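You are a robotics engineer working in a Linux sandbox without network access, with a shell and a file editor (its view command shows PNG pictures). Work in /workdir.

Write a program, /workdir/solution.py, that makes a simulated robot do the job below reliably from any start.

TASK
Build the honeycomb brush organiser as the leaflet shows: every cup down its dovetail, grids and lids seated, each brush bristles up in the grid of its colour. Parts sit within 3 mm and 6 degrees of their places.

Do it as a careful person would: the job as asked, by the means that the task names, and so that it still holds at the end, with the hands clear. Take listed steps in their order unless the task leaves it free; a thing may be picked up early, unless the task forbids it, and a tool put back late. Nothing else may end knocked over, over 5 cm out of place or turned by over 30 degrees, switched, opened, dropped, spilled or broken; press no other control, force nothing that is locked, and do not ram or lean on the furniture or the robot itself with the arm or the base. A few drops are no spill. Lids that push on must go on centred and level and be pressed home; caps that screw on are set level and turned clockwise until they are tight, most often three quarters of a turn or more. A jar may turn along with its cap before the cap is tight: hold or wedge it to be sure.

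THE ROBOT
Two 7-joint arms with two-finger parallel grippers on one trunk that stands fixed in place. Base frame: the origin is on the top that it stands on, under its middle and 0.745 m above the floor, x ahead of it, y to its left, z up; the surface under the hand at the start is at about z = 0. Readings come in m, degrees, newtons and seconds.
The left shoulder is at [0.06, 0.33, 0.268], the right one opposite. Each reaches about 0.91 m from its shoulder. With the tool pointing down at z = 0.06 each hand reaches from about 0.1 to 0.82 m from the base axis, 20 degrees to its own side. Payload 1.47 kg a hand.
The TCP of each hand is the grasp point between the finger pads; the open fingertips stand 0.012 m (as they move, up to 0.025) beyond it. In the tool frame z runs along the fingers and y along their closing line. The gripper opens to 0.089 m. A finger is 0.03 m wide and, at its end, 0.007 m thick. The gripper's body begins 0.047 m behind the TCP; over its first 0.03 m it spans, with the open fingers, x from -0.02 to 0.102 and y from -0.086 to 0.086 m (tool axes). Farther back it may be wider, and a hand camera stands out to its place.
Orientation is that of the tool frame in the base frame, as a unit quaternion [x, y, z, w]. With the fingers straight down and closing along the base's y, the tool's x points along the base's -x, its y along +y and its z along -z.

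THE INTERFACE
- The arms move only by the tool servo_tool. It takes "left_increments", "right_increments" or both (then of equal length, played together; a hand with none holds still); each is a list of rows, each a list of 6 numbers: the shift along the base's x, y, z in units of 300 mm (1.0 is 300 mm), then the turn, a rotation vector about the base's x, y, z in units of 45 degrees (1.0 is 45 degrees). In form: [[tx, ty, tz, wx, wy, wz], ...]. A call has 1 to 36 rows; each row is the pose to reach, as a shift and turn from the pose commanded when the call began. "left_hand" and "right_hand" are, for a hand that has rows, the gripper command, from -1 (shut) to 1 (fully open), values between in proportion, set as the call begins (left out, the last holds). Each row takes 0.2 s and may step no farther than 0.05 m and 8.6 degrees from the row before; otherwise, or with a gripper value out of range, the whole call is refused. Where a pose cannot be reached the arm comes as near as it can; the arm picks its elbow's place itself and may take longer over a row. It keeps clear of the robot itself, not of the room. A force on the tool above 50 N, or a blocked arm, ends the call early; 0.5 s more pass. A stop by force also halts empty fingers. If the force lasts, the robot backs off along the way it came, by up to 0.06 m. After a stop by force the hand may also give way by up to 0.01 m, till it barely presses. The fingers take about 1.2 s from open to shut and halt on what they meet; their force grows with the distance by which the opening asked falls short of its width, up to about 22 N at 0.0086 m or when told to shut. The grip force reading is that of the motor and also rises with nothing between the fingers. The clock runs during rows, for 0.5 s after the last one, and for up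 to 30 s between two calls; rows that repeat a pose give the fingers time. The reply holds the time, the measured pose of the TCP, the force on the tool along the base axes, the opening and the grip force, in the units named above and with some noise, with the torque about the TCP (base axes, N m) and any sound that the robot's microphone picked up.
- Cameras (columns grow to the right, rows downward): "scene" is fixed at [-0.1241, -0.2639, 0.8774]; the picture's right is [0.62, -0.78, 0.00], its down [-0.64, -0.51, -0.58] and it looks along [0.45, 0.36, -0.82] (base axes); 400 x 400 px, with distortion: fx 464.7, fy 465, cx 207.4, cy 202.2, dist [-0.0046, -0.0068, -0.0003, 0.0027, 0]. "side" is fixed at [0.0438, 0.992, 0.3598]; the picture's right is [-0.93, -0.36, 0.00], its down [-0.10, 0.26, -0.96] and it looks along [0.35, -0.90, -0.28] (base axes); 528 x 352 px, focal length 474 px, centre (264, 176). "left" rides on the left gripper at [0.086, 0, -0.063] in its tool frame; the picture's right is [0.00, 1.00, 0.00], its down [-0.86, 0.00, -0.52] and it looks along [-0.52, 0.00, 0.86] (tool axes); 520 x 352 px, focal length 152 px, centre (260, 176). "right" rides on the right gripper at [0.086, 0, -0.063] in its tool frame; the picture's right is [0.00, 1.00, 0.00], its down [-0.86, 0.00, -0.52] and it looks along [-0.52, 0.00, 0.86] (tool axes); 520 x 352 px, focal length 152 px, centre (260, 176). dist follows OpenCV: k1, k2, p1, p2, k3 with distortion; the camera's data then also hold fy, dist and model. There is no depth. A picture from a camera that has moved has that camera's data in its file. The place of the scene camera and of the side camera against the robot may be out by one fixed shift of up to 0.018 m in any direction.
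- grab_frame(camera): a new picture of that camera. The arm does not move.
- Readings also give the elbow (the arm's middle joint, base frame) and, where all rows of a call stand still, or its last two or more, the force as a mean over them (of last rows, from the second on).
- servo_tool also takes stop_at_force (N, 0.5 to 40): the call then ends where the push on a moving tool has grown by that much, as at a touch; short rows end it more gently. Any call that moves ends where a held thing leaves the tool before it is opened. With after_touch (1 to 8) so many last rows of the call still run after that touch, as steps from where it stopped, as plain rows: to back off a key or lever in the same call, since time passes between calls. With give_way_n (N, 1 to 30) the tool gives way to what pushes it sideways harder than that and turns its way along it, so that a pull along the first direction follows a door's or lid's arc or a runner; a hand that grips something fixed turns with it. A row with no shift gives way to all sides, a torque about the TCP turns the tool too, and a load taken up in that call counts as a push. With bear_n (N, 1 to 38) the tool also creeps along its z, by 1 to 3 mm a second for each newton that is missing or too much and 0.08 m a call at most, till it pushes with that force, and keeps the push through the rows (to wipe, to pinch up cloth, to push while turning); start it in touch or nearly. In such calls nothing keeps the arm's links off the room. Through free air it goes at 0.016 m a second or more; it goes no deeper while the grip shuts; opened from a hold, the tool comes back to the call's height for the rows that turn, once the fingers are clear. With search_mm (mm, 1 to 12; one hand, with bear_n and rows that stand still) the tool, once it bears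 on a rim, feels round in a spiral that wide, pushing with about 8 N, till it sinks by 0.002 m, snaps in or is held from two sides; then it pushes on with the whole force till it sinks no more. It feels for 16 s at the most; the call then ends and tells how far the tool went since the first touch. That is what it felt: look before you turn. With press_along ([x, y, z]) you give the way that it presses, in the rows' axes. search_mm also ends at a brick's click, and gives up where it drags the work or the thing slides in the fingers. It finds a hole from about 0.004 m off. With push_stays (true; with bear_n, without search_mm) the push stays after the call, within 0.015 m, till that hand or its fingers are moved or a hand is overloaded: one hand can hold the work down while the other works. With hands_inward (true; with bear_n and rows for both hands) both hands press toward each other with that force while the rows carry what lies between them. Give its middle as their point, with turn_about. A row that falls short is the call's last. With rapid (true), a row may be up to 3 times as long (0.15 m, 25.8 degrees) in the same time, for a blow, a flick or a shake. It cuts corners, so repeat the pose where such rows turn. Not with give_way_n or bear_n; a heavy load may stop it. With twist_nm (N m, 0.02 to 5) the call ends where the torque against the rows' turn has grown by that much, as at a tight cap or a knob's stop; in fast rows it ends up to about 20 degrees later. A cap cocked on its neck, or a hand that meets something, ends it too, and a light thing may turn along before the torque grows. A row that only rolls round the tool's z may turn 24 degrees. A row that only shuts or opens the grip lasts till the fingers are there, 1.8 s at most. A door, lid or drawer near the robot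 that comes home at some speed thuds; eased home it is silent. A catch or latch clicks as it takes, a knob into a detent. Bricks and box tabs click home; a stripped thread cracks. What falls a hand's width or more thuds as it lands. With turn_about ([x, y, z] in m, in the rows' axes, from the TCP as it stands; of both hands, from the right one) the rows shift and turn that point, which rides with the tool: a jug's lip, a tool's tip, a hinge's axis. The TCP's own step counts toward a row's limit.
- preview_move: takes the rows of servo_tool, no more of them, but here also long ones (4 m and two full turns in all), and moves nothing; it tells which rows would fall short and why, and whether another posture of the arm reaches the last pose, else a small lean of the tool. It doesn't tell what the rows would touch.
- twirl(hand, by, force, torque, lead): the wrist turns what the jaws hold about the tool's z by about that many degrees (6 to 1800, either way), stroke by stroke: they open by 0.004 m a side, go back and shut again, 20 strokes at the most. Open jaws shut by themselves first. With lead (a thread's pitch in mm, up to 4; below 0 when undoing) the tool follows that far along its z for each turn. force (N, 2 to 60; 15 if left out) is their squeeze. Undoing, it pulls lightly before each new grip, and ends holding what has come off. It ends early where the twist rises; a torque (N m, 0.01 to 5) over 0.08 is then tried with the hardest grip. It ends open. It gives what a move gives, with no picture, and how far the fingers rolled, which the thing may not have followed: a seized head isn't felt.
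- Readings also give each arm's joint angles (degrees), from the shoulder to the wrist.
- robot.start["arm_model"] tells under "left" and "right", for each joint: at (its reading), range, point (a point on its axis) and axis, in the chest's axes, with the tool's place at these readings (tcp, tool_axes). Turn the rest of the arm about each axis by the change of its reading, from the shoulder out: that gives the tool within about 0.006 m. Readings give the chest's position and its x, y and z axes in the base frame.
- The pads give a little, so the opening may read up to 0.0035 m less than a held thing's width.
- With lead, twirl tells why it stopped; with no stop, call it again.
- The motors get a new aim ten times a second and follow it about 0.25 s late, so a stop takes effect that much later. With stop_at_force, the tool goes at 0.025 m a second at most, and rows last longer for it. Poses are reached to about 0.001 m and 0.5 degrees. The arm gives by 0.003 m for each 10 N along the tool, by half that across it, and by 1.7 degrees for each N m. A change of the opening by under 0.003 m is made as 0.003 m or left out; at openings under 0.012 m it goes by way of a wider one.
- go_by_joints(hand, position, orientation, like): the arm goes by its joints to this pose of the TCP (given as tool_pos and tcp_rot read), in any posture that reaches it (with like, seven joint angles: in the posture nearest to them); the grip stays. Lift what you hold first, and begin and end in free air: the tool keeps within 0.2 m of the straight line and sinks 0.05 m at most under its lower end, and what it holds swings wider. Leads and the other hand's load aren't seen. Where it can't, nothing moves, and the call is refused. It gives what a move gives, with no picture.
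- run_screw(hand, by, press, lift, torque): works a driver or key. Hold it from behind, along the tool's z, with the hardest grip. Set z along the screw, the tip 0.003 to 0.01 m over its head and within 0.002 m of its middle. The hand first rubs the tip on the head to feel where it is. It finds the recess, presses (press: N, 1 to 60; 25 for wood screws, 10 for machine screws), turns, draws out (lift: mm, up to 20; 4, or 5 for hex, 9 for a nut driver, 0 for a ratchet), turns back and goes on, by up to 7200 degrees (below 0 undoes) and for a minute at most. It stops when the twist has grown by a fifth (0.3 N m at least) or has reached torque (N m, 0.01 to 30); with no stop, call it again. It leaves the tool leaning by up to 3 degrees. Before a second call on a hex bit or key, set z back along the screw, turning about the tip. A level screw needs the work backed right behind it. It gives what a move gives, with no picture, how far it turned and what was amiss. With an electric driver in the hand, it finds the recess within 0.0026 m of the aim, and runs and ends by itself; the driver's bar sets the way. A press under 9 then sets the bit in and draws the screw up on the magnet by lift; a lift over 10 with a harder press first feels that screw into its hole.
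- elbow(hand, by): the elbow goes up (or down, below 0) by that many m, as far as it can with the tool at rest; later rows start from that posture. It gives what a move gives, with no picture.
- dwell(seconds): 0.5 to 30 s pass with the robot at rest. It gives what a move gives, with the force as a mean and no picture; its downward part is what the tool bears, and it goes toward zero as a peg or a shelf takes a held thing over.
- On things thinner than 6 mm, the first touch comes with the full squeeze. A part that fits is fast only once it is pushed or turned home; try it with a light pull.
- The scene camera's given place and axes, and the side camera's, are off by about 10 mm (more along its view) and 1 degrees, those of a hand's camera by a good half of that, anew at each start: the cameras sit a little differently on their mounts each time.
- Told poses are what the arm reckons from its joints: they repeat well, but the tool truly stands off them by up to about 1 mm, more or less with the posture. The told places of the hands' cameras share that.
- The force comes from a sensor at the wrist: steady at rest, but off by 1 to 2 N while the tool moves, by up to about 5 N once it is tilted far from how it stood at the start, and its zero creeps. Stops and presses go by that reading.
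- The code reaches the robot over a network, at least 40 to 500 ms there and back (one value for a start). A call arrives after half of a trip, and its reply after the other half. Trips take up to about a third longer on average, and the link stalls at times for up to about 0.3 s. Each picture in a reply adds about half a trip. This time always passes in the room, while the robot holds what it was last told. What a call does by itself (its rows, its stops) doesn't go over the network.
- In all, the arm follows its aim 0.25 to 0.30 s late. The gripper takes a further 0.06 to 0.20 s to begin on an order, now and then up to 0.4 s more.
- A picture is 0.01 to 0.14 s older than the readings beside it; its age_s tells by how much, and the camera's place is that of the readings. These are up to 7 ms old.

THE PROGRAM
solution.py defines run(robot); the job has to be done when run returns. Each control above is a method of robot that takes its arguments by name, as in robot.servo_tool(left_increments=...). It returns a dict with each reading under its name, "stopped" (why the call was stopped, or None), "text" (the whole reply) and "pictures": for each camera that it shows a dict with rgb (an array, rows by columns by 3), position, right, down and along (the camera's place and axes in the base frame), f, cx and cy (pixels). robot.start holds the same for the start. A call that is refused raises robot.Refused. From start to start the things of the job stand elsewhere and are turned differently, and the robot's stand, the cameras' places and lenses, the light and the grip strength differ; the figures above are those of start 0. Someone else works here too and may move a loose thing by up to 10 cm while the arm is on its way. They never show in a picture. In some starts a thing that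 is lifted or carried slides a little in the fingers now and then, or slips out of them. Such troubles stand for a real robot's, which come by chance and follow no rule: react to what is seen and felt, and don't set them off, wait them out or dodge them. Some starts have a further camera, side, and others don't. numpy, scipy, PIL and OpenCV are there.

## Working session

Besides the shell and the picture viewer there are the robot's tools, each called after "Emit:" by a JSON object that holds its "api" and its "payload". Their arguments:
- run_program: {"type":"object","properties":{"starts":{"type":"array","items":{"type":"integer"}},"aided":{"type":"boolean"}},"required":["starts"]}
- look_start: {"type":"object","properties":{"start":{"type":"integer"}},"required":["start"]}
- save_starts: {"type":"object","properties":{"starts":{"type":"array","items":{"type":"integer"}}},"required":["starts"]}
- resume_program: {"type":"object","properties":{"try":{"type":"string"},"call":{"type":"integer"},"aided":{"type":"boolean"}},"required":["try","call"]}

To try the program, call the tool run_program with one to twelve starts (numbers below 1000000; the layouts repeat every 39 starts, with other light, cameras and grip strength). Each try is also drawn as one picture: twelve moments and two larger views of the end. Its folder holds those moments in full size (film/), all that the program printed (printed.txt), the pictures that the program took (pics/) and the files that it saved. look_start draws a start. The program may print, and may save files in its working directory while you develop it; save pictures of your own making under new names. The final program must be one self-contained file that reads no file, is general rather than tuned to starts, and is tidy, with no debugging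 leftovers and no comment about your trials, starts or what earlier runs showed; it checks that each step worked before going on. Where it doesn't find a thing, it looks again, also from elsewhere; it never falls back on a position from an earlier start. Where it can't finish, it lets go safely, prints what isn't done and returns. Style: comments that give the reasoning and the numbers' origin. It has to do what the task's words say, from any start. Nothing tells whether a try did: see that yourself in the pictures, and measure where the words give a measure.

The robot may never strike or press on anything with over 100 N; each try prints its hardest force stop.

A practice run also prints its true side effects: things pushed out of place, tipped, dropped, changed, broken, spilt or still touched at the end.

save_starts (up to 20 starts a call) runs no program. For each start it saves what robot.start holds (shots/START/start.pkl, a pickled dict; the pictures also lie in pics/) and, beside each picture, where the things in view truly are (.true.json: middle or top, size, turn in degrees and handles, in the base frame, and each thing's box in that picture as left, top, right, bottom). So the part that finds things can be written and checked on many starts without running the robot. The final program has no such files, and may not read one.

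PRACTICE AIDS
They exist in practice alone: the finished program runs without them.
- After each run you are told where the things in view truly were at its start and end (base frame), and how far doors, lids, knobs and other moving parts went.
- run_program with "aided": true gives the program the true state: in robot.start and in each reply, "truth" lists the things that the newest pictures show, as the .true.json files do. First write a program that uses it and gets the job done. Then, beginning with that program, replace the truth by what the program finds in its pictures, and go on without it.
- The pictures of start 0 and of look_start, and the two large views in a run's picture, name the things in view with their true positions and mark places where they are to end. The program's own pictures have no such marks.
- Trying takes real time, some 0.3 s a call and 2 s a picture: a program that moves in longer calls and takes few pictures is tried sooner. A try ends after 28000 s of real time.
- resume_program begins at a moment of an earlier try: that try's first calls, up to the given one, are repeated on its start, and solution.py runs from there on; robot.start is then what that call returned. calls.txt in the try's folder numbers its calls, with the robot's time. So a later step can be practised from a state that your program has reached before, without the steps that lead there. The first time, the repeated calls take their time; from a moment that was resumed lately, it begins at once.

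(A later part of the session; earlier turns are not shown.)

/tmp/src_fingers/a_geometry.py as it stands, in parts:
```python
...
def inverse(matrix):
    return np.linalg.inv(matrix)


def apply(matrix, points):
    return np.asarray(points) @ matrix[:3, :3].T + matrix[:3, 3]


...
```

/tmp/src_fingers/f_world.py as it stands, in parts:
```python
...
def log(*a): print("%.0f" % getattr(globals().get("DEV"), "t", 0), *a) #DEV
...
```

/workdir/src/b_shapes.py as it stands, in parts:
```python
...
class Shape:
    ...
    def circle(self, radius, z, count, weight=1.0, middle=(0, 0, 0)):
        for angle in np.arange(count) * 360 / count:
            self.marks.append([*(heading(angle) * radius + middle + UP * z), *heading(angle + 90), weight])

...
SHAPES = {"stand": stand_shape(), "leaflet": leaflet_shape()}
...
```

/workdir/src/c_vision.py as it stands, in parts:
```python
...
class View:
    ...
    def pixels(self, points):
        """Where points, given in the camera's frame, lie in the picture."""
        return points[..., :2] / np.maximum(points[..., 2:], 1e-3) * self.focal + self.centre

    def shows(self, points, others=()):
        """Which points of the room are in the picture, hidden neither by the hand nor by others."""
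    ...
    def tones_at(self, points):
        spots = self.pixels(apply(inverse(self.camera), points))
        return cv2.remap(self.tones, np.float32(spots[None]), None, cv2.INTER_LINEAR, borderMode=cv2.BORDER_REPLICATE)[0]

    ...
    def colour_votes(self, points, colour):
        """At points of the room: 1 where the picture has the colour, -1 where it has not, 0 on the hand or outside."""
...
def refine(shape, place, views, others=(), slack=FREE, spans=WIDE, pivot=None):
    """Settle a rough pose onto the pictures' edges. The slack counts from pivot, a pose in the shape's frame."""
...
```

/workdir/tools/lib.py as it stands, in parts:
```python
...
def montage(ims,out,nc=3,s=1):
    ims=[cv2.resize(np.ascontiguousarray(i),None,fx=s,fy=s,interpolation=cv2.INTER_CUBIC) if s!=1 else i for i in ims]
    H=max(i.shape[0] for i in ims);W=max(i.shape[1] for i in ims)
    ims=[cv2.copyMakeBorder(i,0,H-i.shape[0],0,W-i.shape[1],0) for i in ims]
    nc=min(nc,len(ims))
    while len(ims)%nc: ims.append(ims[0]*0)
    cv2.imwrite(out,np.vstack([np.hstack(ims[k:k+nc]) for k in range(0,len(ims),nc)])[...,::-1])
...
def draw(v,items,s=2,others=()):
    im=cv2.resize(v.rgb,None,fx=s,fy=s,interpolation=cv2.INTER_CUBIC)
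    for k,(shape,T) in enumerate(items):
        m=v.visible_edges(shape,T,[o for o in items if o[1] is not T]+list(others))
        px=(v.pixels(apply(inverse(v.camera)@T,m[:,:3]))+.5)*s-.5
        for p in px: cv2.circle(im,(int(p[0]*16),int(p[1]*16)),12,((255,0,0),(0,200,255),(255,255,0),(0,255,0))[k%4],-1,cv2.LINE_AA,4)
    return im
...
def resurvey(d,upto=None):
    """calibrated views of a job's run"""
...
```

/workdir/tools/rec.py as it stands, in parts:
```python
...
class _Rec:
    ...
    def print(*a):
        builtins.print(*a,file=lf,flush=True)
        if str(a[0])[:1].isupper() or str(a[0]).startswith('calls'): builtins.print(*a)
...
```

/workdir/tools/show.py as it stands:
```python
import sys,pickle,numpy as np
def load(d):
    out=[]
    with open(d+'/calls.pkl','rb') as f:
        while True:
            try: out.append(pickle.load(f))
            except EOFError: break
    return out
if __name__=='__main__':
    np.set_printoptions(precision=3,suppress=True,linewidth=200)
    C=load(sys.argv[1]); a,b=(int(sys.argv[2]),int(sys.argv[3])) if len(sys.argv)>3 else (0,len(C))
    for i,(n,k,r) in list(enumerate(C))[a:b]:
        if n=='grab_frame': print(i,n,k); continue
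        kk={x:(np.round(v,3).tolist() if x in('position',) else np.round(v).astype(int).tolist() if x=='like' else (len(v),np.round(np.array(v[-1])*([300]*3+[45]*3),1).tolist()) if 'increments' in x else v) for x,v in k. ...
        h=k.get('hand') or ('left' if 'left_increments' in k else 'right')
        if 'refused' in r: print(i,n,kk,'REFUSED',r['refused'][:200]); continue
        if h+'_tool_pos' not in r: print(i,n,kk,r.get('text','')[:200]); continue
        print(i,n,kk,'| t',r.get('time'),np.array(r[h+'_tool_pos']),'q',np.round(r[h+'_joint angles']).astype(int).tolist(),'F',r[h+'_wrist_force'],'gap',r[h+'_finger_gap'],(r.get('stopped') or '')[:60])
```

```bash
cd /workdir; grep -n -E "Setback|PICK|LEAN|slipped|LET|STOP|SOUND" runs/037_start477127/log.txt | cut -c1-170 | sed -n 1,80p
```

```text
33:123 PICK tall (0.392 0.370 0.009 y-85 t1) left grasp (-0.003 0.002 0.092 y-30 t0) cost 0.0 0.0 0.0  to (0.382 0.165 0.012 y123 t0)
42:   STOP 76 servo_tool stopped in row 5 (left hand): the held thing left the tool; the commanded pose is now the measured one
43:Setback: the left hand was stopped on its way.
44:The part has slipped out of the fingers.
54:163 PICK tall (0.398 0.372 0.009 y-87 t0) left grasp (-0.003 0.002 0.092 y-30 t0) cost 0.0 0.0 0.0  to (0.382 0.165 0.012 y123 t0)
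74:194 PICK tall (0.240 0.352 0.008 y-90 t16) left grasp (-0.003 -0.002 0.103 y30 t0) cost 0.3 1.1 0.3  to (0.406 0.211 0.012 y-177 t0)
87:Setback: the part or its place has shifted.
100:229 PICK medium (0.414 0.468 0.007 y129 t0) left grasp (-0.003 -0.002 0.070 y30 t0) cost 0.0 0.0 0.3  to (0.378 0.256 0.012 y-117 t0)
108:   STOP 149 servo_tool stopped in row 5 (left hand): the held thing left the tool; the commanded pose is now the measured one
109:Setback: the left hand was stopped on its way.
110:The part has slipped out of the fingers.
120:287 PICK medium (0.222 0.483 0.008 y-55 t0) left grasp (-0.003 -0.002 0.070 y30 t0) cost 0.0 0.8 0.3  to (0.378 0.256 0.012 y-117 t0)
144:325 PICK medium (0.447 0.473 0.025 y129 t90) left grasp (0.017 0.010 0.059 y-150 t60) cost 1.3 0.0 0.0  to (0.188 0.112 -0.000 y-45 t0)
158:363 PICK medium (0.188 0.113 0.001 y-45 t1) left grasp (-0.003 0.002 0.070 y-30 t0) cost 0.0 0.4 0.3  to (0.329 0.162 0.012 y63 t0)
178:394 PICK low (0.361 0.596 0.007 y6 t17) left grasp (-0.003 0.002 0.059 y-30 t0) cost 0.3 0.0 0.5  to (0.300 0.207 0.012 y2 t0)
198:427 PICK low (0.291 0.587 0.007 y171 t0) left grasp (-0.003 -0.002 0.059 y30 t0) cost 0.3 0.0 0.6  to (0.325 0.254 0.026 y-58 t0)
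218:458 PICK lid (0.250 0.005 0.008 y30 t2) left grasp (0.000 -0.000 0.039 y-90 t0) cost 0.0 0.0 0.5  to (0.301 0.206 0.051 y63 t0)
239:494 PICK lid (0.250 -0.075 0.008 y30 t2) left grasp (0.000 -0.000 0.039 y-90 t0) cost 0.0 0.0 0.4  to (0.324 0.253 0.051 y62 t0)
267:525 PICK purple grid (0.317 -0.025 0.007 y30 t1) left grasp (0.000 0.000 0.039 y-30 t0) cost 0.0 0.2 0.3  to (0.381 0.165 0.095 y3 t0)
291:555 PICK black grid (0.393 0.059 0.005 y89 t11) left grasp (-0.006 -0.003 0.042 y-150 t15) cost 0.5 0.0 0.3  to (0.406 0.212 0.095 y123 t0)
314:585 PICK lid (0.250 -0.154 0.009 y30 t1) left grasp (0.000 -0.000 0.039 y-90 t0) cost 0.0 0.0 0.3  to (0.377 0.256 0.073 y62 t0)
334:619 PICK lid (0.312 -0.135 0.009 y30 t1) left grasp (-0.006 0.003 0.042 y150 t15) cost 0.5 0.0 0.3  to (0.329 0.163 0.073 y62 t0)
356:654 PICK black brush (0.365 -0.065 0.006 y-64 t0) left grasp (-0.009 -0.016 0.130 y-120 t35) cost 0.0 0.0 0.1  to (0.409 0.198 0.015 y-13 t0)
375:LEAN on purpose 1 black brush 11
386:Setback: the black brush is not seated.
400:743 PICK black brush (0.407 0.209 0.016 y-117 t7) left grasp (0.018 0.005 0.130 y15 t35) cost 0.0 0.2 0.0  to (0.408 0.199 0.015 y-117 t0)
403:Setback: the black brush is not where it was.
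409:762 PICK black brush (0.365 -0.155 0.007 y-63 t1) left grasp (-0.009 -0.016 0.130 y-120 t35) cost 0.0 0.0 0.1  to (0.408 0.199 0.015 y-12 t0)
424:Setback: the part or its place has shifted.
461:Setback: the black brush does not find its way in.
494:Setback: the black brush does not go down into its place.
525:Setback: the black brush does not go down into its place.
526:876 LET DOWN black brush (-0.007 -0.014 0.133 y-120 t18)
528:Setback: the black brush had to be put down unmeasured.
534:907 PICK black brush (0.202 0.068 0.006 y-18 t91) left grasp (0.006 -0.021 0.065 y-75 t90) cost 2.0 0.0 0.1  to (0.210 0.019 0.005 y-15 t90)
543:972 PICK black brush (0.210 0.019 0.006 y-15 t90) left grasp (0.006 -0.021 0.138 y-75 t33) cost 2.1 1.5 0.2 F to (0.407 0.199 0.015 y-27 t0)
545:Setback: the left arm has no clear way to its goal.
546:972 PICK purple brush (0.408 -0.067 0.006 y-18 t1) left grasp (-0.005 0.018 0.130 y105 t35) cost 0.0 0.0 0.1  to (0.393 0.171 0.015 y-27 t0)
565:Setback: the purple brush does not go down into its place.
575:Setback: the part or its place has shifted.
586:Setback: the part or its place has shifted.
602:Setback: the purple brush does not go down into its place.
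608:1057 PICK purple brush (0.366 -0.110 0.006 y-14 t0) left grasp (-0.005 0.018 0.130 y105 t35) cost 0.0 0.0 0.1  to (0.392 0.171 0.015 y-28 t0)
629:1094 PICK purple brush (0.408 -0.158 0.006 y-18 t1) left grasp (-0.018 -0.005 0.130 y-165 t35) cost 0.0 0.0 0.2  to (0.369 0.170 0.015 y2 t0)
658:1147 PICK black brush (0.409 -0.112 0.006 y-66 t0) left grasp (-0.016 0.009 0.130 y150 t35) cost 0.0 0.0 0.1  to (0.395 0.218 0.015 y-27 t0)
677:LEAN on purpose 4 black brush 289
679:1182 PICK black brush (0.210 0.019 0.006 y-15 t90) left grasp (0.006 -0.021 0.138 y-75 t33) cost 2.1 1.1 0.6 F to (0.417 0.218 0.015 y153 t0)
684:Setback: the left arm cannot swing there: it found no way there; nothing moved.
685:1190 PICK black brush (0.210 0.019 0.006 y-15 t90) left grasp (0.006 -0.021 0.138 y-75 t33) cost 2.1 1.3 0.6 F to (0.417 0.218 0.015 y153 t0)
691:   STOP 793 servo_tool stopped in row 6 (left hand): the held thing left the tool; the commanded pose is now the measured one
692:Setback: the left hand was stopped on its way.
693:The part has slipped out of the fingers.
699:1221 PICK black brush (0.219 0.023 0.022 y-5 t87) left grasp (0.006 -0.024 0.124 y-75 t60) cost 1.5 1.0 0.0  to (0.417 0.218 0.015 y153 t0)
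704:Setback: the black brush or something beside it stopped the fingers.
710:1248 PICK black brush (0.214 0.028 0.007 y8 t91) left grasp (-0.000 -0.022 0.065 y-90 t90) cost 2.0 0.0 0.1  to (0.210 0.019 0.005 y-0 t90)
719:1289 PICK black brush (0.213 0.019 0.006 y0 t90) left grasp (-0.000 -0.025 0.124 y-90 t60) cost 1.5 1.0 0.6 F to (0.417 0.218 0.015 y168 t0)
743:1332 PICK purple brush (0.470 0.682 0.010 y-15 t90) left grasp (-0.006 0.024 0.124 y105 t60) cost 1.5 0.0 0.0  to (0.382 0.151 0.015 y167 t0)
818:1429 PICK black brush (0.402 0.223 0.015 y-117 t6) left grasp (-0.018 -0.018 0.124 y-135 t60) cost 1.5 0.8 0.0  to (0.210 0.181 0.006 y-135 t90)
829:1475 PICK black brush (0.210 0.181 0.006 y-135 t90) left grasp (-0.015 -0.015 0.118 y45 t90) cost 2.0 0.0 0.0  to (0.153 0.157 0.005 y-90 t90)
838:1514 PICK black brush (0.152 0.157 0.009 y-90 t90) left grasp (-0.015 -0.015 0.118 y45 t90) cost 2.0 0.0 0.0  to (0.129 0.100 0.005 y-45 t90)
847:1551 PICK black brush (0.129 0.100 0.006 y-45 t90) left grasp (-0.015 -0.015 0.065 y-135 t90) cost 2.0 0.3 0.1  to (0.210 0.019 0.005 y45 t90)
856:1588 PICK black brush (0.210 0.019 0.005 y45 t90) left grasp (-0.015 -0.015 0.065 y-135 t90) cost 2.0 0.1 0.0  to (0.267 0.043 0.005 y90 t90)
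865:1621 PICK black brush (0.266 0.043 0.005 y90 t90) left grasp (-0.015 -0.015 0.040 y-135 t90) cost 2.0 0.0 0.0  to (0.291 0.100 0.005 y135 t90)
874:1658 PICK black brush (0.291 0.100 0.005 y135 t90) left grasp (-0.015 -0.015 0.040 y-135 t90) cost 2.0 0.0 0.0  to (0.527 0.657 0.005 y180 t90)
883:1696 PICK black brush (0.528 0.658 0.009 y-180 t90) left grasp (-0.015 -0.015 0.118 y45 t90) cost 2.0 0.0 0.0  to (0.413 0.543 0.005 y-0 t90)
887:Setback: the black brush is not where it was.
893:1728 PICK black brush (0.193 0.351 -0.009 y-3 t74) left grasp (-0.024 0.006 0.124 y165 t60) cost 1.5 0.0 0.0  to (0.210 0.181 0.005 y-75 t90)
896:Setback: the black brush is not where it was.
902:1754 PICK black brush (0.599 0.624 0.005 y-26 t90) left grasp (0.013 0.022 0.124 y60 t60) cost 1.5 0.6 1.3 F to (0.394 0.218 0.015 y34 t0)
972:Setback: no black brush is in sight.
989:Setback: no black brush is in sight.
1006:Setback: no black brush is in sight.
1016:    raise Setback("no %s is in sight" % slot.kind)
1017:<run_path>.Setback: no black brush is in sight
```

View /workdir/runs/037_start477127/film.png

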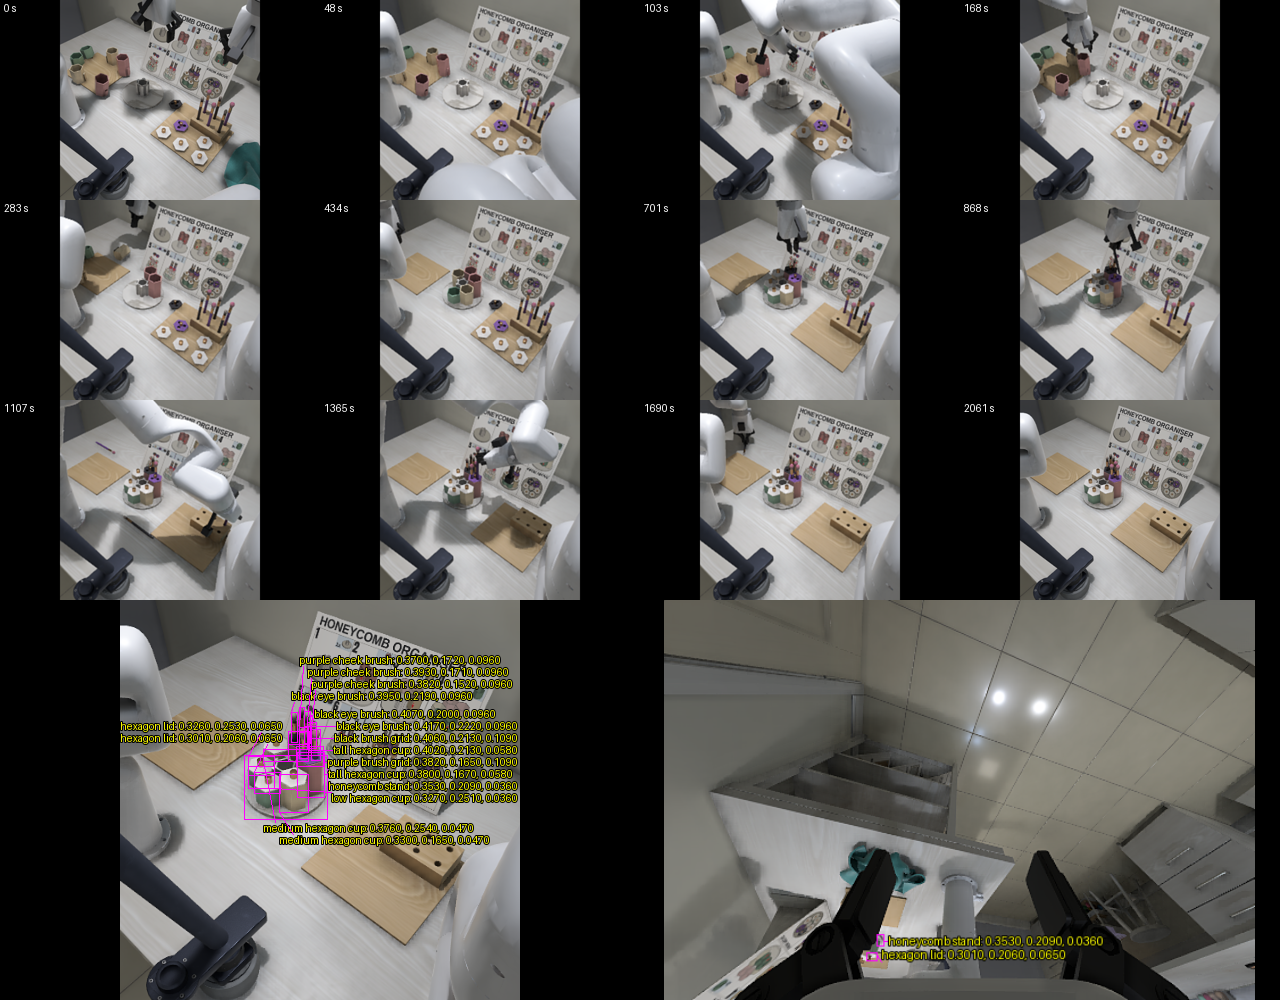

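```bash
cd /workdir && sed -n '370,409p' runs/037_start477127/log.txt | cut -c1-170; echo ...; sed -n '546,607p' runs/037_start477127/log.txt | cut -c1-150
```

```text
681 base 0.61 66 d(0.2 0.2 -0.0|-0.0 -0.0 0.4) TRUE(-0.6 0.5 -0.1 t0/0.0)
685 entry [ 0. -0.  0.] d(-0.3 -0.1 0.0|-0.0 -0.1 -0.1) [ 0.8  0.2 -0.2]
687 lower (3, 0.008) d(-0.1 -0.3 82.4|0.0 -0.1 -0.2) [ 1.1  0.  -0.2]
691 lower (5,) d(-0.2 0.2 2.7|0.1 -0.2 -0.3) [ 0.5  0.6 -0.2]
693 lower (2.5, 0.005) d(0.0 -0.1 1.9|0.0 -0.2 -0.2) [ 1.  -0.1 -0.1]
LEAN on purpose 1 black brush 11
699 hub 0.81 63 d(0.0 0.8 0.0|0.0 -0.0 0.4)
699 seated? black brush 0.62 33 d(-0.6 0.9 -0.6|7.5 1.6 -0.2) home 0.64 d(-0.1 1.1 0.1|8.3 0.7 0.0)
699 travel left (0.408 0.201 0.226 y65 t175) [18, -18, 0, 136, 6, 63, -100] 1
701 travel left (0.407 0.201 0.226 y135 t175) [19, -22, 0, 141, 3, 57, -27] 1
704 travel left (0.407 0.200 0.226 y-105 t175) [23, -18, 0, 136, -6, 63, 100] 1
708 travel left (0.396 0.270 0.228 y-80 t165) [1, -28, 0, 145, 17, 61, 93] 1
709 travel left (0.458 0.250 0.228 y-135 t165) [5, -5, 0, 121, 12, 74, 45] 1
711 travel left (0.413 0.130 0.228 y95 t165) [36, -5, 0, 121, -12, 74, -45] 2
715 travel left (0.377 0.137 0.228 y65 t165) [40, -16, 0, 134, -16, 67, -69] 1
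716 seated? black brush 0.55 179 d(0.2 -0.1 -0.7|7.1 0.5 0.0) home 0.54 d(-0.0 0.4 0.0|7.6 0.5 0.0)
Setback: the black brush is not seated.
716 travel left (0.408 0.200 0.226 y64 t175) [18, -18, 0, 136, 6, 63, -100] 1
719 travel left (0.408 0.200 0.226 y94 t175) [18, -20, 0, 138, 5, 60, -70] 1
720 travel left (0.407 0.200 0.226 y174 t175) [21, -23, 0, 141, -2, 57, 17] 1
723 travel left (0.407 0.200 0.226 y-106 t175) [23, -18, 0, 136, -6, 63, 100] 1
726 world stand(0.354 0.210 0.000 y-117 t0); leaflet(0.488 0.127 0.000 y6 t30); rack(0.387 -0.112 0.000 y90 t0); tall(0.407 0.213 0.012 y-177 t0)[[0, -30, -30, -28, -26, 
726 travel left (0.407 0.200 0.226 y-106 t175) [23, -18, 0, 136, -6, 63, 100] 1
727 travel left (0.407 0.200 0.226 y-176 t175) [22, -22, 0, 140, -3, 57, 28] 1
730 travel left (0.408 0.200 0.226 y64 t175) [18, -18, 0, 136, 6, 63, -100] 1
733 travel left (0.353 0.155 0.228 y39 t165) [40, -28, 0, 145, -17, 61, -93] 1
735 travel left (0.413 0.129 0.228 y94 t165) [36, -5, 0, 121, -12, 74, -45] 1
737 travel left (0.458 0.249 0.228 y-136 t165) [5, -4, 0, 121, 12, 74, 45] 2
741 travel left (0.426 0.268 0.228 y-106 t165) [1, -16, 0, 134, 16, 67, 69] 1
743 seated? black brush 0.56 179 d(0.2 -0.1 0.3|7.0 0.6 0.0) home 0.56 d(0.2 0.1 -0.0|7.0 0.7 0.0)
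743 PICK black brush (0.407 0.209 0.016 y-117 t7) left grasp (0.018 0.005 0.130 y15 t35) cost 0.0 0.2 0.0  to (0.408 0.199 0.015 y-117 t0)
743 travel left (0.400 0.149 0.241 y84 t138) [48, 2, 0, 117, -32, 90, -47] 2
749 sight black brush 0.59 33 like 0.57 d(-0.5 1.2 -0.3|0.7 0.1 0.0)
Setback: the black brush is not where it was.
749 travel left (0.408 0.200 0.219 y64 t175) [18, -18, 0, 137, 6, 62, -100] 1
752 travel left (0.408 0.200 0.219 y94 t175) [18, -20, 0, 139, 5, 59, -70] 1
753 travel left (0.408 0.200 0.219 y174 t175) [21, -22, 0, 142, -2, 56, 17] 1
756 travel left (0.408 0.199 0.219 y-106 t175) [23, -18, 0, 137, -6, 62, 100] 1
762 world stand(0.354 0.210 0.000 y-117 t0); leaflet(0.488 0.127 0.000 y6 t30); rack(0.387 -0.112 0.000 y90 t0); tall(0.407 0.213 0.012 y-177 t0)[[0, -30, -30, -28, -26, 
762 PICK black brush (0.365 -0.155 0.007 y-63 t1) left grasp (-0.009 -0.016 0.130 y-120 t35) cost 0.0 0.0 0.1  to (0.408 0.199 0.015 y-12 t0)
...
972 PICK purple brush (0.408 -0.067 0.006 y-18 t1) left grasp (-0.005 0.018 0.130 y105 t35) cost 0.0 0.0 0.1  to (0.393 0.171 0.015 y-27 t0)
972 travel left (0.410 -0.024 0.222 y-92 t145) [36, -5, 0, 132, 46, 42, 91] 1
982 sight purple brush 0.72 43 like 1.00 d(0.1 0.1 0.9|0.9 0.0 0.0)
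984 sight purple brush 0.68 46 like 1.00 d(0.4 -0.4 1.1|0.7 -0.0 0.0)
987 down d(-0.9 -0.3 0.1|-0.1 -0.5 -0.1) [ 0.9 -0.1  0.1]
988 grip 0.0101 [ 1.  -0.2  0.2]
991 travel left (0.402 0.187 0.321 y-117 t145) [2, -13, 0, 119, 31, 90, 61] 1
993   brush slide 3.0 tip -1.0
993 held purple brush d(-1.0 -0.1 -2.9|0.1 0.4 -0.1) TRUE(0.4 -0.0 1.3 t1/0.6)
993 hub 0.76 66 d(-0.2 -0.6 0.0|0.0 0.0 0.1)
993 base 0.63 70 d(-0.4 1.7 -0.0|-0.0 -0.0 -1.0) TRUE(-0.7 -0.7 -0.1 t0/0.0)
995   brush slide -0.0 tip None
995 held purple brush d(-1.0 -0.1 -2.9|0.1 0.4 -0.1) TRUE(1.3 0.2 1.2 t0/0.3)
995 hub 0.72 57 d(-0.3 -0.4 -0.0|0.0 0.0 -0.2)
995 base 0.59 65 d(0.6 0.2 -0.0|0.0 -0.0 0.2) TRUE(-0.2 -0.7 -0.5 t0/0.0)
997 entry [0. 0. 0.] d(0.2 0.1 0.2|-0.2 0.1 -0.2) [ 1.  -0.3  0. ]
1000 lower (3, 0.008) d(0.4 0.5 83.1|-0.3 0.2 -0.3) [0.9 0.  0. ]
1002 lower (5,) d(-0.0 -0.1 50.6|-0.3 0.2 -0.3) [ 1.1 -0.3  0.1]
1003 lower (10,) d(1.4 -1.8 44.7|-0.2 -0.2 -0.5) [ 0.7 -0.2 -0.4]
Setback: the purple brush does not go down into its place.
1006 travel left (0.405 0.185 0.318 y-133 t145) [5, -6, 0, 111, 27, 97, 50] 1
1008   brush slide -0.0 tip -0.8
1008 held purple brush d(-0.5 -0.4 -3.3|0.2 0.7 -0.2) TRUE(0.6 -0.1 1.5 t1/0.6)
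1008 hub 0.76 54 d(0.3 0.4 -0.0|-0.0 -0.0 -0.2)
1008 base 0.60 69 d(1.1 -0.7 0.0|-0.0 0.0 -0.8) TRUE(-0.4 -0.3 -0.3 t0/0.0)
1010   brush slide -0.1 tip 21.7
1010 held purple brush d(-19.9 -0.3 8.1|0.3 -9.9 -0.2) TRUE(7.3 -0.7 -3.0 t0/10.8)
1010 hub 0.74 53 d(-0.2 -0.4 -0.0|0.0 0.0 0.2)
1010 base 0.50 70 d(1.2 0.3 -0.0|-0.0 0.0 -0.0) TRUE(-0.8 -0.4 -0.0 t0/0.0)
Setback: the part or its place has shifted.
1013 travel left (0.407 0.181 0.321 y-146 t155) [12, -6, 0, 108, 17, 96, 42] 1
1014   brush slide 0.9 tip -32.5
1014 held purple brush d(-0.3 -1.6 -3.5|1.0 0.8 -0.5) TRUE(0.5 -0.1 1.5 t11/10.7)
1014 hub 0.75 45 d(0.8 0.4 0.0|0.0 -0.0 -0.1)
1014 whole 0.65 392 d(1.0 0.7 0.0|-0.0 0.0 0.0)
1014 base 0.59 59 d(1.0 -0.1 0.0|-0.0 -0.0 0.1) TRUE(-0.8 -0.3 -0.2 t0/0.0)
1014 travel left (0.407 0.181 0.361 y-146 t155) [7, -5, 4, 101, 18, 102, 44] 1
1015   brush slide 0.7 tip 0.2
1015 held purple brush d(-0.5 -0.7 -3.3|0.6 0.7 -0.3) TRUE(0.7 -0.6 1.8 t11/10.6)
1015 travel left (0.407 0.181 0.321 y-146 t155) [7, -6, 4, 108, 18, 96, 42] 1
Setback: the part or its place has shifted.
1017 travel left (0.408 0.181 0.318 y-146 t144) [8, 0, 0, 104, 23, 103, 39] 1
1018   brush slide -0.3 tip -0.0
1018 held purple brush d(-0.5 -0.5 -3.3|0.5 0.7 -0.3) TRUE(0.7 -0.3 1.4 t1/0.4)
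1018 hub 0.75 47 d(0.3 0.7 -0.0|-0.0 -0.0 -0.1)
1018 whole 0.64 383 d(0.3 0.8 0.0|-0.0 0.0 0.0)
1018 base 0.57 69 d(0.8 0.1 -0.0|0.0 0.0 -0.5) TRUE(-0.7 -0.1 -0.1 t0/0.0)
1020   brush slide -0.1 tip None
1020 held purple brush d(-0.5 -0.5 -3.3|0.5 0.7 -0.3) TRUE(0.5 -0.2 1.0 t0/0.3)
1020 hub 0.68 40 d(0.2 -0.0 -0.0|-0.0 0.0 -0.1)
1020 whole 0.59 418 d(0.2 0.3 0.0|-0.0 0.0 0.0)
1020 base 0.50 66 d(-0.3 0.1 -0.0|-0.0 -0.0 0.2) TRUE(0.0 0.6 -0.6 t0/0.0)
1024 entry [0. 0. 0.] d(0.2 0.0 -0.1|-0.2 0.4 -0.3) [ 1.5 -0.1  0.9]
1027 lower (3, 0.008) d(0.1 -0.2 83.1|-0.2 0.4 -0.3) [ 1.4 -0.3  0.5]
1030 lower (5,) d(-0.8 -0.4 28.5|-0.2 0.4 -0.2) [ 1.4 -0.6  0.6]
1032 lower (10,) d(0.3 -1.5 22.1|0.2 -0.1 -0.2) [ 0.1 -1.3  1.1]
Setback: the purple brush does not go down into its place.
1035 put down purple brush (0.470 0.681 0.008 y-15 t90)
1035 travel left (0.469 0.554 0.220 y-91 t126) [-8, -3, 0, 134, -66, 62, 122] 2
1042   brush slide 0.4 tip None
1042 held purple brush d(-0.5 -0.7 -3.3|0.6 0.7 -0.3) TRUE(-0.9 -0.2 2.0 t90/90.0)
1057 sight purple brush 0.71 35 like 1.00 d(0.6 0.6 -0.0|-0.1 0.0 -0.6)
```

```bash
cd /workdir && cat > /tmp/h1.py <<'EOF'
from lib import *
for d in sys.argv[1:]:
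    f=d+('/log.txt' if os.path.exists(d+'/log.txt') else '/printed.txt')
    if not os.path.exists(f) or 'VERDICT' not in open(f).read() or not os.path.exists(d+'/calls.pkl'): continue
    C=load(d)
    if 'truth' not in C[0][2]: continue
    last=[r['truth'] for n,k,r in C if n=='grab_frame' and 'truth' in r][-7:]
    tr={(e['name'],tuple(e['centre'])):e for T in last for e in T if 'brush' in e['name'] and 'grid' not in e['name']}.values()
    for e0 in tr:
        if e0['tilt']>=3 and abs(e0['centre'][2]-.096)<.004:
            last=None; t=0; H=[]; held=None
            for i,(n,k,r) in enumerate(C):
                t=r.get('time',t)
                if 'snap' in r: held=r['snap']['held']
                for e in r.get('truth',()):
                    if e['name']==e0['name'] and np.linalg.norm(np.array(e['centre'])[:2]-e0['centre'][:2])<.008 and e['centre'][2]<.22:
                        s=(e['tilt'],round(e['centre'][2],2))
                        if s!=last: H.append('%d t%d z%.3f g%.4f%s'%(t,e['tilt'],e['centre'][2],min(r.get('left_finger_gap',1),r.get('right_finger_gap',1)),'' if n=='grab_frame' else '*'))
                        last=s
            print(d[5:],e0['name'][:6],H[-6:],flush=True)
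    del C
EOF
./py /tmp/h1.py runs/02[0-4]_* runs/035_* | cut -c1-220
```

```text
020_start2 purple ['710 t1 z0.193 g0.0000*', '715 t1 z0.178 g0.0000*', '719 t1 z0.097 g0.0000*', '720 t5 z0.096 g0.0000*', '750 t6 z0.096 g0.0000*', '754 t5 z0.096 g0.0000*']
020_start9 black  ['738 t1 z0.192 g0.0101*', '741 t1 z0.177 g0.0101*', '745 t1 z0.097 g0.0101*', '746 t4 z0.096 g0.0156*', '929 t5 z0.096 g0.0101*', '934 t4 z0.096 g0.0161*']
020_start9 black  ['923 t0 z0.208 g0.0101*', '925 t0 z0.191 g0.0101*', '929 t0 z0.176 g0.0101*', '933 t2 z0.097 g0.0101*', '934 t5 z0.096 g0.0161*']
021_start11 black  ['704 t0 z0.192 g0.0099*', '708 t0 z0.177 g0.0099*', '712 t2 z0.097 g0.0099*', '714 t3 z0.096 g0.0155*', '716 t2 z0.096 g0.0155*', '784 t3 z0.096 g0.0096*']
022_start32 black  ['679 t2 z0.208 g0.0100*', '681 t2 z0.193 g0.0100*', '685 t2 z0.178 g0.0100*', '689 t4 z0.097 g0.0100*', '692 t6 z0.096 g0.0159*']
022_start32 purple ['750 t1 z0.209 g0.0100*', '752 t1 z0.192 g0.0100*', '755 t1 z0.177 g0.0100*', '759 t3 z0.097 g0.0100*', '761 t5 z0.096 g0.0159*']
023_start25 black  ['869 t0 z0.209 g0.0099*', '870 t1 z0.209 g0.0099*', '872 t2 z0.193 g0.0099*', '875 t2 z0.177 g0.0099*', '879 t2 z0.098 g0.0099*', '882 t3 z0.096 g0.0160*']
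024_start10 purple ['1507 t0 z0.096 g0.0159*', '1537 t1 z0.096 g0.0157*', '2415 t4 z0.096 g0.0000*', '3165 t3 z0.096 g0.0000*', '3166 t7 z0.096 g0.0000*', '3168 t8 z0.096 g0.0000*']
024_start10 purple ['1620 t1 z0.096 g0.0000*', '1621 t0 z0.096 g0.0000*', '2415 t3 z0.096 g0.0000*', '3165 t0 z0.096 g0.0000*', '3166 t4 z0.096 g0.0000*', '3168 t6 z0.096 g0.0000*']
035_start477127 black  ['717 t2 z0.206 g0.0095*', '719 t2 z0.190 g0.0095*', '724 t2 z0.175 g0.0095*', '727 t5 z0.096 g0.0095*', '730 t6 z0.096 g0.0157*']
035_start48 purple ['733 t1 z0.192 g0.0099*', '734 t0 z0.193 g0.0099*', '737 t1 z0.178 g0.0099*', '740 t1 z0.098 g0.0099*', '808 t2 z0.096 g0.0099*', '843 t3 z0.096 g0.0096*']
```

```bash
cd /workdir && cat > /tmp/c1.py <<'EOF'
from lib import *
C,A,V,stand=resurvey('runs/037_start477127')
v=[v for v in V if 747<v.t<750][0]; s=C[v.n][2]['snap']
k,p=[(k,p) for k,p,b in s['things'] if k=='black brush' and p[1,3]>.1][0]; others=[(SHAPES[kk],pp) for kk,pp,b in s['things'] if pp is not p]
f=refine(SHAPES[k],p,[v],others,(2,2,1,1.5,1.5,.01))
pts=apply(f.pose,SHAPES[k].paint['black']); print(v.shows(pts,others),v.colour_votes(pts,'purple'),v.colour_votes(pts,'black'),v.tones_at(pts)**2)
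im=draw(v,[(SHAPES[k],f.pose)],3,others)
for q in (v.pixels(apply(inverse(v.camera),pts))+.5)*3: cv2.circle(im,(int(q[0]),int(q[1])),3,(0,255,0),1)
montage([im[100:800,400:1150]],'/tmp/c1.png')
EOF
./py /tmp/c1.py; sed -n '/def shows/,/^    def /p;/def colour_votes/,/^    def /p;/^def colour_masks/,/^def /p' src/c_vision.py; grep -n -B2 -A14 '"purple"' src/c_vision.py | head -50;  sed -n '/def hides/,/^    def /p' src/b_shapes.py
```

```text
[False False False  True] [ 1  1 -1  1] [-1  1  1  1] [[40930.285 29231.264 50761.336]
 [21919.012 20247.61  22684.572]
 [ 6742.741  6526.403  7261.512]
 [ 7384.343  7041.585  8507.121]]
    def shows(self, points, others=()):
        """Which points of the room are in the picture, hidden neither by the hand nor by others."""
        camera = self.camera
        local = apply(inverse(camera), points)
        spots = self.pixels(local)
        clear = (local[:, 2] > 0.02) & np.all((spots > 3) & (spots < self.size - 4), axis=1)
        for shape, place in [(self.hand, self.tool), *others]:
            if not clear.any():
                break
            back = inverse(place)
            eye, ends = apply(back, camera[:3, 3]), apply(back, points[clear])
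            rays = ends - eye
            share = np.clip(rays @ (shape.middle - eye) / (rays * rays).sum(axis=1), 0, 1)
            if np.linalg.norm(eye + rays * share[:, None] - shape.middle, axis=1).min() < shape.reach:
                clear[clear] = ~shape.hides(eye, ends)
        return clear

    def tones_at(self, points):
    def colour_votes(self, points, colour):
        """At points of the room: 1 where the picture has the colour, -1 where it has not, 0 on the hand or outside."""
        back = np.float32(inverse(self.camera))
        x, y, z = back[:3, :3] @ np.asarray(points, np.float32).reshape(-1, 3).T + back[:3, 3:]
        scale = self.focal / np.maximum(z, 1e-3)
        column, row = (np.int32(np.rint(offset * scale + centre)) for offset, centre in zip((x, y), np.float32(self.centre)))
        within = (column >= 0) & (column < self.size[0]) & (row >= 0) & (row < self.size[1])
        bits = self.colours()[row * within, column * within]
        votes = 2 * (bits >> list(PALETTE).index(colour) & 1) - 1
        return (votes * (within & (bits >= 0))).reshape(np.shape(points)[:-1])

    def nearness(self, points):
8-ANY = (-180, 180)
9-PALETTE = {"pink": ((-35, 18), (0.13, 2), ANY), "tan": ((-75, -45), (0.1, 0.42), ANY),
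10:           "green": ((-168, -95), (0.08, 2), ANY), "purple": ((15, 80), (0.18, 2), ANY),
11-           "copper": ((-66, -35), (0.3, 2), ANY), "warm": ((-75, -25), (0.12, 2), ANY),
12-           "white": (ANY, (0, 0.1), (-0.85, 2)), "dark grey": (ANY, (0, 0.2), (-4, -0.35)),
13-           "black": (ANY, (0, 0.35), (-4, -0.8))}
14-
15-
16-def with_even_blur(rgb):
17-    """A picture smoothed against grain, or sharpened, to a blur of 0.75 pixels; lenses range from 0.3 to 1.1.
18-
19-    Its own blur shows in how much a further one flattens its strongest edges.
20-    """
21-    rgb = np.float32(rgb)
22-    fine, coarse = (np.hypot(*np.gradient(cv2.GaussianBlur(rgb.mean(axis=2), (0, 0), blur))) for blur in (0.5, 1.5))
23-    crest = (coarse >= np.percentile(coarse, 98)) & (coarse >= 0.97 * ndimage.maximum_filter(coarse, 3))
24-    ratio = max(1.3, np.median(ndimage.maximum_filter(fine, 3)[crest] / (coarse[crest] + 1e-6)))
    def hides(self, eye, points):
        """Which lines of sight from eye to the points pass through the body."""
        planes = self.solids.transpose(1, 0, 2)
        start = (planes[..., :3] @ eye.astype(np.float32) + planes[..., 3])[..., None]
        end = planes[..., :3] @ points.T.astype(np.float32) + planes[..., 3:]
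        with np.errstate(all="ignore"):
            crossing = start / (start - end)
        enters = np.where(start > 0, np.where(end > 0, 2, crossing), 0).max(axis=0)
        leaves = np.where((start <= 0) & (end > 0), crossing, 1).min(axis=0)
        return (enters < leaves).any(axis=0)


class Compound:
    """Shapes, each with its pose, that are fitted as one."""

    def __init__(self, parts):
    def hides(self, eye, points):
        return np.any([shape.hides(apply(inverse(place), eye), apply(inverse(place), points))
                       for shape, place in self.parts], axis=0)


def stand_shape():
    """A round plate and a hollow hub, whose corner posts form six dovetail slots."""
    shape = Shape()
    bore, back, mouth, root = 0.0163, 0.0199, 0.0062, 0.0101
    corner = FLAT * np.tan(np.pi / 6)
    slot = np.array([(FLAT, -corner), (FLAT, -mouth), (back, -root), (back, root), (FLAT, mouth), (FLAT, corner)])
    shape.ring(hexagon(bore), HUB_TOP, 5)
    shape.ring(hexagon(bore), PLATE_TOP, 2, 0.3)
    shape.circle(0.09, PLATE_TOP - 0.001, 48, 0.3)
    shape.solid(polygon(0.088, 6), 0, PLATE_TOP - 0.002)
    for angle in range(0, 360, 60):
        face = turned(slot, angle)
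        for a, b, count in zip(face, face[1:], (2, 1, 4, 1, 2)):
            shape.line([*a, HUB_TOP], [*b, HUB_TOP], count, 1.0 if count != 2 else 0.6)
        shape.posts(face[[1, 4]], PLATE_TOP, HUB_TOP, 4, 0.6)
        shape.solid(turned(rectangle(bore, back, -0.0113, 0.0113), angle), PLATE_TOP, HUB_TOP)
        shape.solid(np.vstack([face[3:], turned(slot[1:3], angle + 60)]), PLATE_TOP, HUB_TOP)
    shape.wall(hexagon(FLAT), PLATE_TOP, HUB_TOP)
    shape.wall(hexagon(bore), HUB_TOP - 0.001, HUB_TOP)
    for radius in (0.09, 0.075, 0.06, 0.045):
        shape.wall(polygon(radius, 24), PLATE_TOP - 0.001, PLATE_TOP, 0.01)
    return shape.done()


RAIL = np.array([(FLAT, -0.0044), (0.0317, -0.0078), (0.0317, 0.0078), (FLAT, 0.0044)])
RAIL_TOP = 0.042


def add_rail(shape):
    for a, b, count in zip(RAIL, RAIL[1:], (1, 4, 1)):
        shape.line([*a, RAIL_TOP], [*b, RAIL_TOP], count)
    shape.posts(RAIL[1:3], 0.002, RAIL_TOP, 7)
    shape.solid(RAIL, 0.002, RAIL_TOP)
    shape.wall(RAIL, 0.0, RAIL_TOP)
    return shape


def cup_shape(kind):
    """A cup's body, alike from all six sides. A 1.5 mm chamfer runs round its foot."""
    shape, height = Shape(), CUP_HEIGHT[kind]
    shape.ring(hexagon(FLAT), height, 5)
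    shape.ring(hexagon(MOUTH), height, 5)
    shape.ring(hexagon(FLAT), 0.0015, 4, 0.6)
    shape.ring(hexagon(MOUTH), CUP_FLOOR, 3, 0.5)
    shape.posts(hexagon(FLAT), 0.0015, height, int(height / 0.009))
    for angle in range(0, 360, 60):
        # The walls overlap at the corners, so that no line of sight slips through a seam.
        wall = [(MOUTH, -0.0161), (FLAT, -0.0147), (FLAT, 0.0147), (MOUTH, 0.0161)]
        shape.solid(turned(wall, angle), 0.0015, height)
    shape.solid(hexagon(MOUTH + 0.001), 0, CUP_FLOOR)
    shape.wall(hexagon(FLAT), 0, height)
    for flat in (0.021, 0.014, 0.007):      # no finger is to go into it
        shape.wall(hexagon(flat), height - 0.001, height)
    shape.paint[COLOUR[kind]] = np.array([(*point, z) for point in polygon(0.014, 3) for z in (0.012, height - 0.008)])
    return shape


def cover_shape(kind):
    """A lid or a grid: a plug, a plate and a round knob; a grid has three holes as well."""
    shape, knob = Shape(), KNOB_RADIUS[kind]
    shape.ring(hexagon(FLAT - 0.0002), LID_TOP, 6)
    shape.ring(hexagon(FLAT - 0.0002), PLUG, 2, 0.3)
    shape.ring(hexagon(0.021), 0, 3, 0.4)
    shape.circle(knob - 0.0003, KNOB_TOP - 0.0003, 12, 0.7)
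    shape.circle(knob, LID_TOP, 10, 0.7)
    shape.rods.append((knob, LID_TOP, knob, KNOB_TOP, 3, 0.7))
    for angle in HOLE_ANGLES if kind != "lid" else ():
        shape.circle(HOLE_RADIUS, LID_TOP, 10, 0.8, heading(angle) * HOLE_RING)
    shape.solid(hexagon(FLAT - 0.0002), PLUG, LID_TOP)
    shape.solid(hexagon(0.021), 0, PLUG)
    shape.solid(polygon(knob - 0.0004, 8), LID_TOP, KNOB_TOP - 0.0003)
    shape.wall(hexagon(FLAT), PLUG, LID_TOP)
    shape.wall(hexagon(0.015), LID_TOP - 0.001, LID_TOP)
    shape.wall(hexagon(0.022), 0, 0.001)
    shape.wall(polygon(knob, 10), LID_TOP, KNOB_TOP)
    if kind != "purple grid":       # the polished knob mirrors that colour, which is telling enough by itself
        shape.paint["warm"] = np.array([(0, 0, 0.018), (0, 0, 0.022)])
    shape.paint[COLOUR[kind]] = np.array([(*point, LID_TOP) for point in polygon(0.0195, 6)])
    return shape.done()


FERRULE = (0.112, 0.136)


def brush_shape(kind):
    """A handle with a tapered end, a copper ferrule and an egg-shaped head."""
    shape, head = Shape(), HEAD_RADIUS[kind]
    profile = [(0.0027, 0.002), (HANDLE, 0.023), (HANDLE, FERRULE[0]), (HANDLE, FERRULE[1]),
               (head, 0.146), (0.9 * head, 0.153)]
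    for ((r0, z0), (r1, z1)), count in zip(zip(profile, profile[1:]), (3, 12, 4, 2, 1)):
        shape.rods.append((r0, z0, r1, z1, count, 1.0))
        shape.solid(polygon(min(r0, r1) * 0.98, 6), z0, z1)
        shape.wall(polygon(max(r0, r1), 8), z0, z1, 0.005)
    for z in FERRULE:
        shape.circle(HANDLE, z, 10, 0.7)
    shape.domes.append((np.array([head + 0.0005, head + 0.0005, 0.010]), 0.151, 9))
    shape.wall(polygon(0.6 * head, 6), BRUSH_LENGTH - 0.001, BRUSH_LENGTH)
    shape.paint["copper"] = np.outer((0.115, 0.12, 0.125), UP)     # from above, the head hides the rest
    shape.paint[COLOUR[kind]] = np.outer((0.07, 0.08, 0.09, 0.1), UP)
    return shape.done()


def leaflet_shape():
    """An A3 board, printed with two rows of four panels. It faces -x."""
    shape, half, height = Shape(), 0.213, 0.305
    for y in (-half, -0.104, 0, 0.104, half):
        shape.line((0, y, 0), (0, y, 0.27), 14)
    for z in (0, 0.14, height):
        shape.line((0, -half, z), (0, half, z), 24)
    for angle in range(0, 360, 15):     # the disc of the view from above
        out, along = heading(angle), heading(angle + 90)
        shape.marks.append([0, 0.046 * out[0] - 0.155, 0.046 * out[1] + 0.064, 0, *along[:2], 1])
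    shape.solid(rectangle(0, 0.02, -half, half), 0, height)
    shape.skin = [(0, y, z) for y in np.linspace(-half, half, 72) for z in np.linspace(0, height, 52)]
    return shape.done()


def prism_shape(outline, z0, z1, step=0.01):
    """A plain obstacle."""
    shape = Shape()
    shape.solid(outline, z0, z1)
    middle = np.mean(outline, axis=0)
    shape.wall(outline, z0, z1, step)
    for share in (0.7, 0.4, 0.1):
        shape.wall(middle + (outline - middle) * share, z1 - 0.001, z1, step)
    return shape.done()


SHAPES = {"stand": stand_shape(), "leaflet": leaflet_shape()}
SHAPES.update({kind: add_rail(cup_shape(kind)).done() for kind in CUPS})
SHAPES.update({kind: cover_shape(kind) for kind in COVERS})
SHAPES.update({kind: brush_shape(kind) for kind in BRUSHES})
PLAIN_CUPS = {kind: cup_shape(kind).done() for kind in CUPS}
RAIL_ALONE = add_rail(Shape()).done()


# ----------------------------------------------------------------------------
# The gripper, in the tool frame.
# ----------------------------------------------------------------------------
FULL_OPENING = 0.089
MOUNT = pose((0.086, 0, -0.063), spin(y=-31.2)[:3, :3] @ spin(z=90)[:3, :3])    # the hand camera as told


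def fingertip(gap):
    """How far the tips stand beyond the TCP: they swing on 55 mm links, from 12 mm (open) to 25 mm."""
    return np.sqrt(0.055 ** 2 - (gap / 2 - 0.009) ** 2) - 0.030


def hand_boxes(gap):
    """The hand as boxes, each [low corner, high corner]. The first four are the fingers."""
    tip, y = fingertip(gap), gap / 2
    one_side = [[(-0.015, y, tip - 0.05), (0.015, y + 0.007, tip)],                      # pad
                [(-0.009, y + 0.007, tip - 0.05), (0.009, y + 0.013, tip - 0.009)],      # its backing
                [(-0.015, y + 0.002, -0.06), (0.015, y + 0.021, tip - 0.046)],           # inner link
                [(-0.009, y + 0.013, -0.06), (0.009, y + 0.034, tip - 0.040)],           # outer link
                [(-0.009, y + 0.030, -0.10), (0.009, y + 0.050, tip - 0.054)]]
    boxes = []
    for low, high in one_side:
        boxes += [[low, high], [(low[0], -high[1], low[2]), (high[0], -low[1], high[2])]]
    boxes += [[(-0.021, -0.05, -0.08), (0.021, 0.05, -0.047)],      # body, widening toward the wrist
              [(-0.038, -0.05, -0.25), (0.038, 0.05, -0.075)],
              [(-0.060, -0.025, -0.13), (-0.030, 0.025, -0.075)],   # box on its back
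              [(0.030, -0.008, -0.125), (0.095, 0.008, -0.065)],    # camera bracket
              [(0.068, -0.020, -0.090), (0.112, 0.020, -0.045)]]    # camera
    return np.array(boxes)


def finger_outline(gap):
    """Marks on the open fingers' outline as their camera sees it, measured on the hand."""
    shape, tip, inner, outer = Shape(), fingertip(gap) - 0.0019, gap / 2, gap / 2 + 0.0073
    for side in (-1, 1):
        shape.line((0.015, side * outer, tip - 0.012), (0.015, side * outer, tip - 0.002), 3)       # the near outer edge
        shape.line((0.015, side * (inner + 0.002), tip), (0.015, side * outer, tip), 3)             # the tip
        shape.line((-0.011, side * inner, tip), (0.011, side * inner, tip), 5)                      # the pad's end
        shape.line((-0.0138, side * inner, tip - 0.038), (-0.0138, side * inner, tip - 0.006), 8)   # its far edge
    return np.array(shape.marks)


def hand_shape(gap):
    """What the hand hides from its own camera, with 1 mm to spare."""
    shape = Shape()
    for low, high in hand_boxes(gap)[:12] + np.array([-0.001, 0.001])[:, None]:
        shape.solid(rectangle(low[0], high[0], low[1], high[1]), low[2], high[2])
        shape.skin += [low, high]
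    return shape.done()
```

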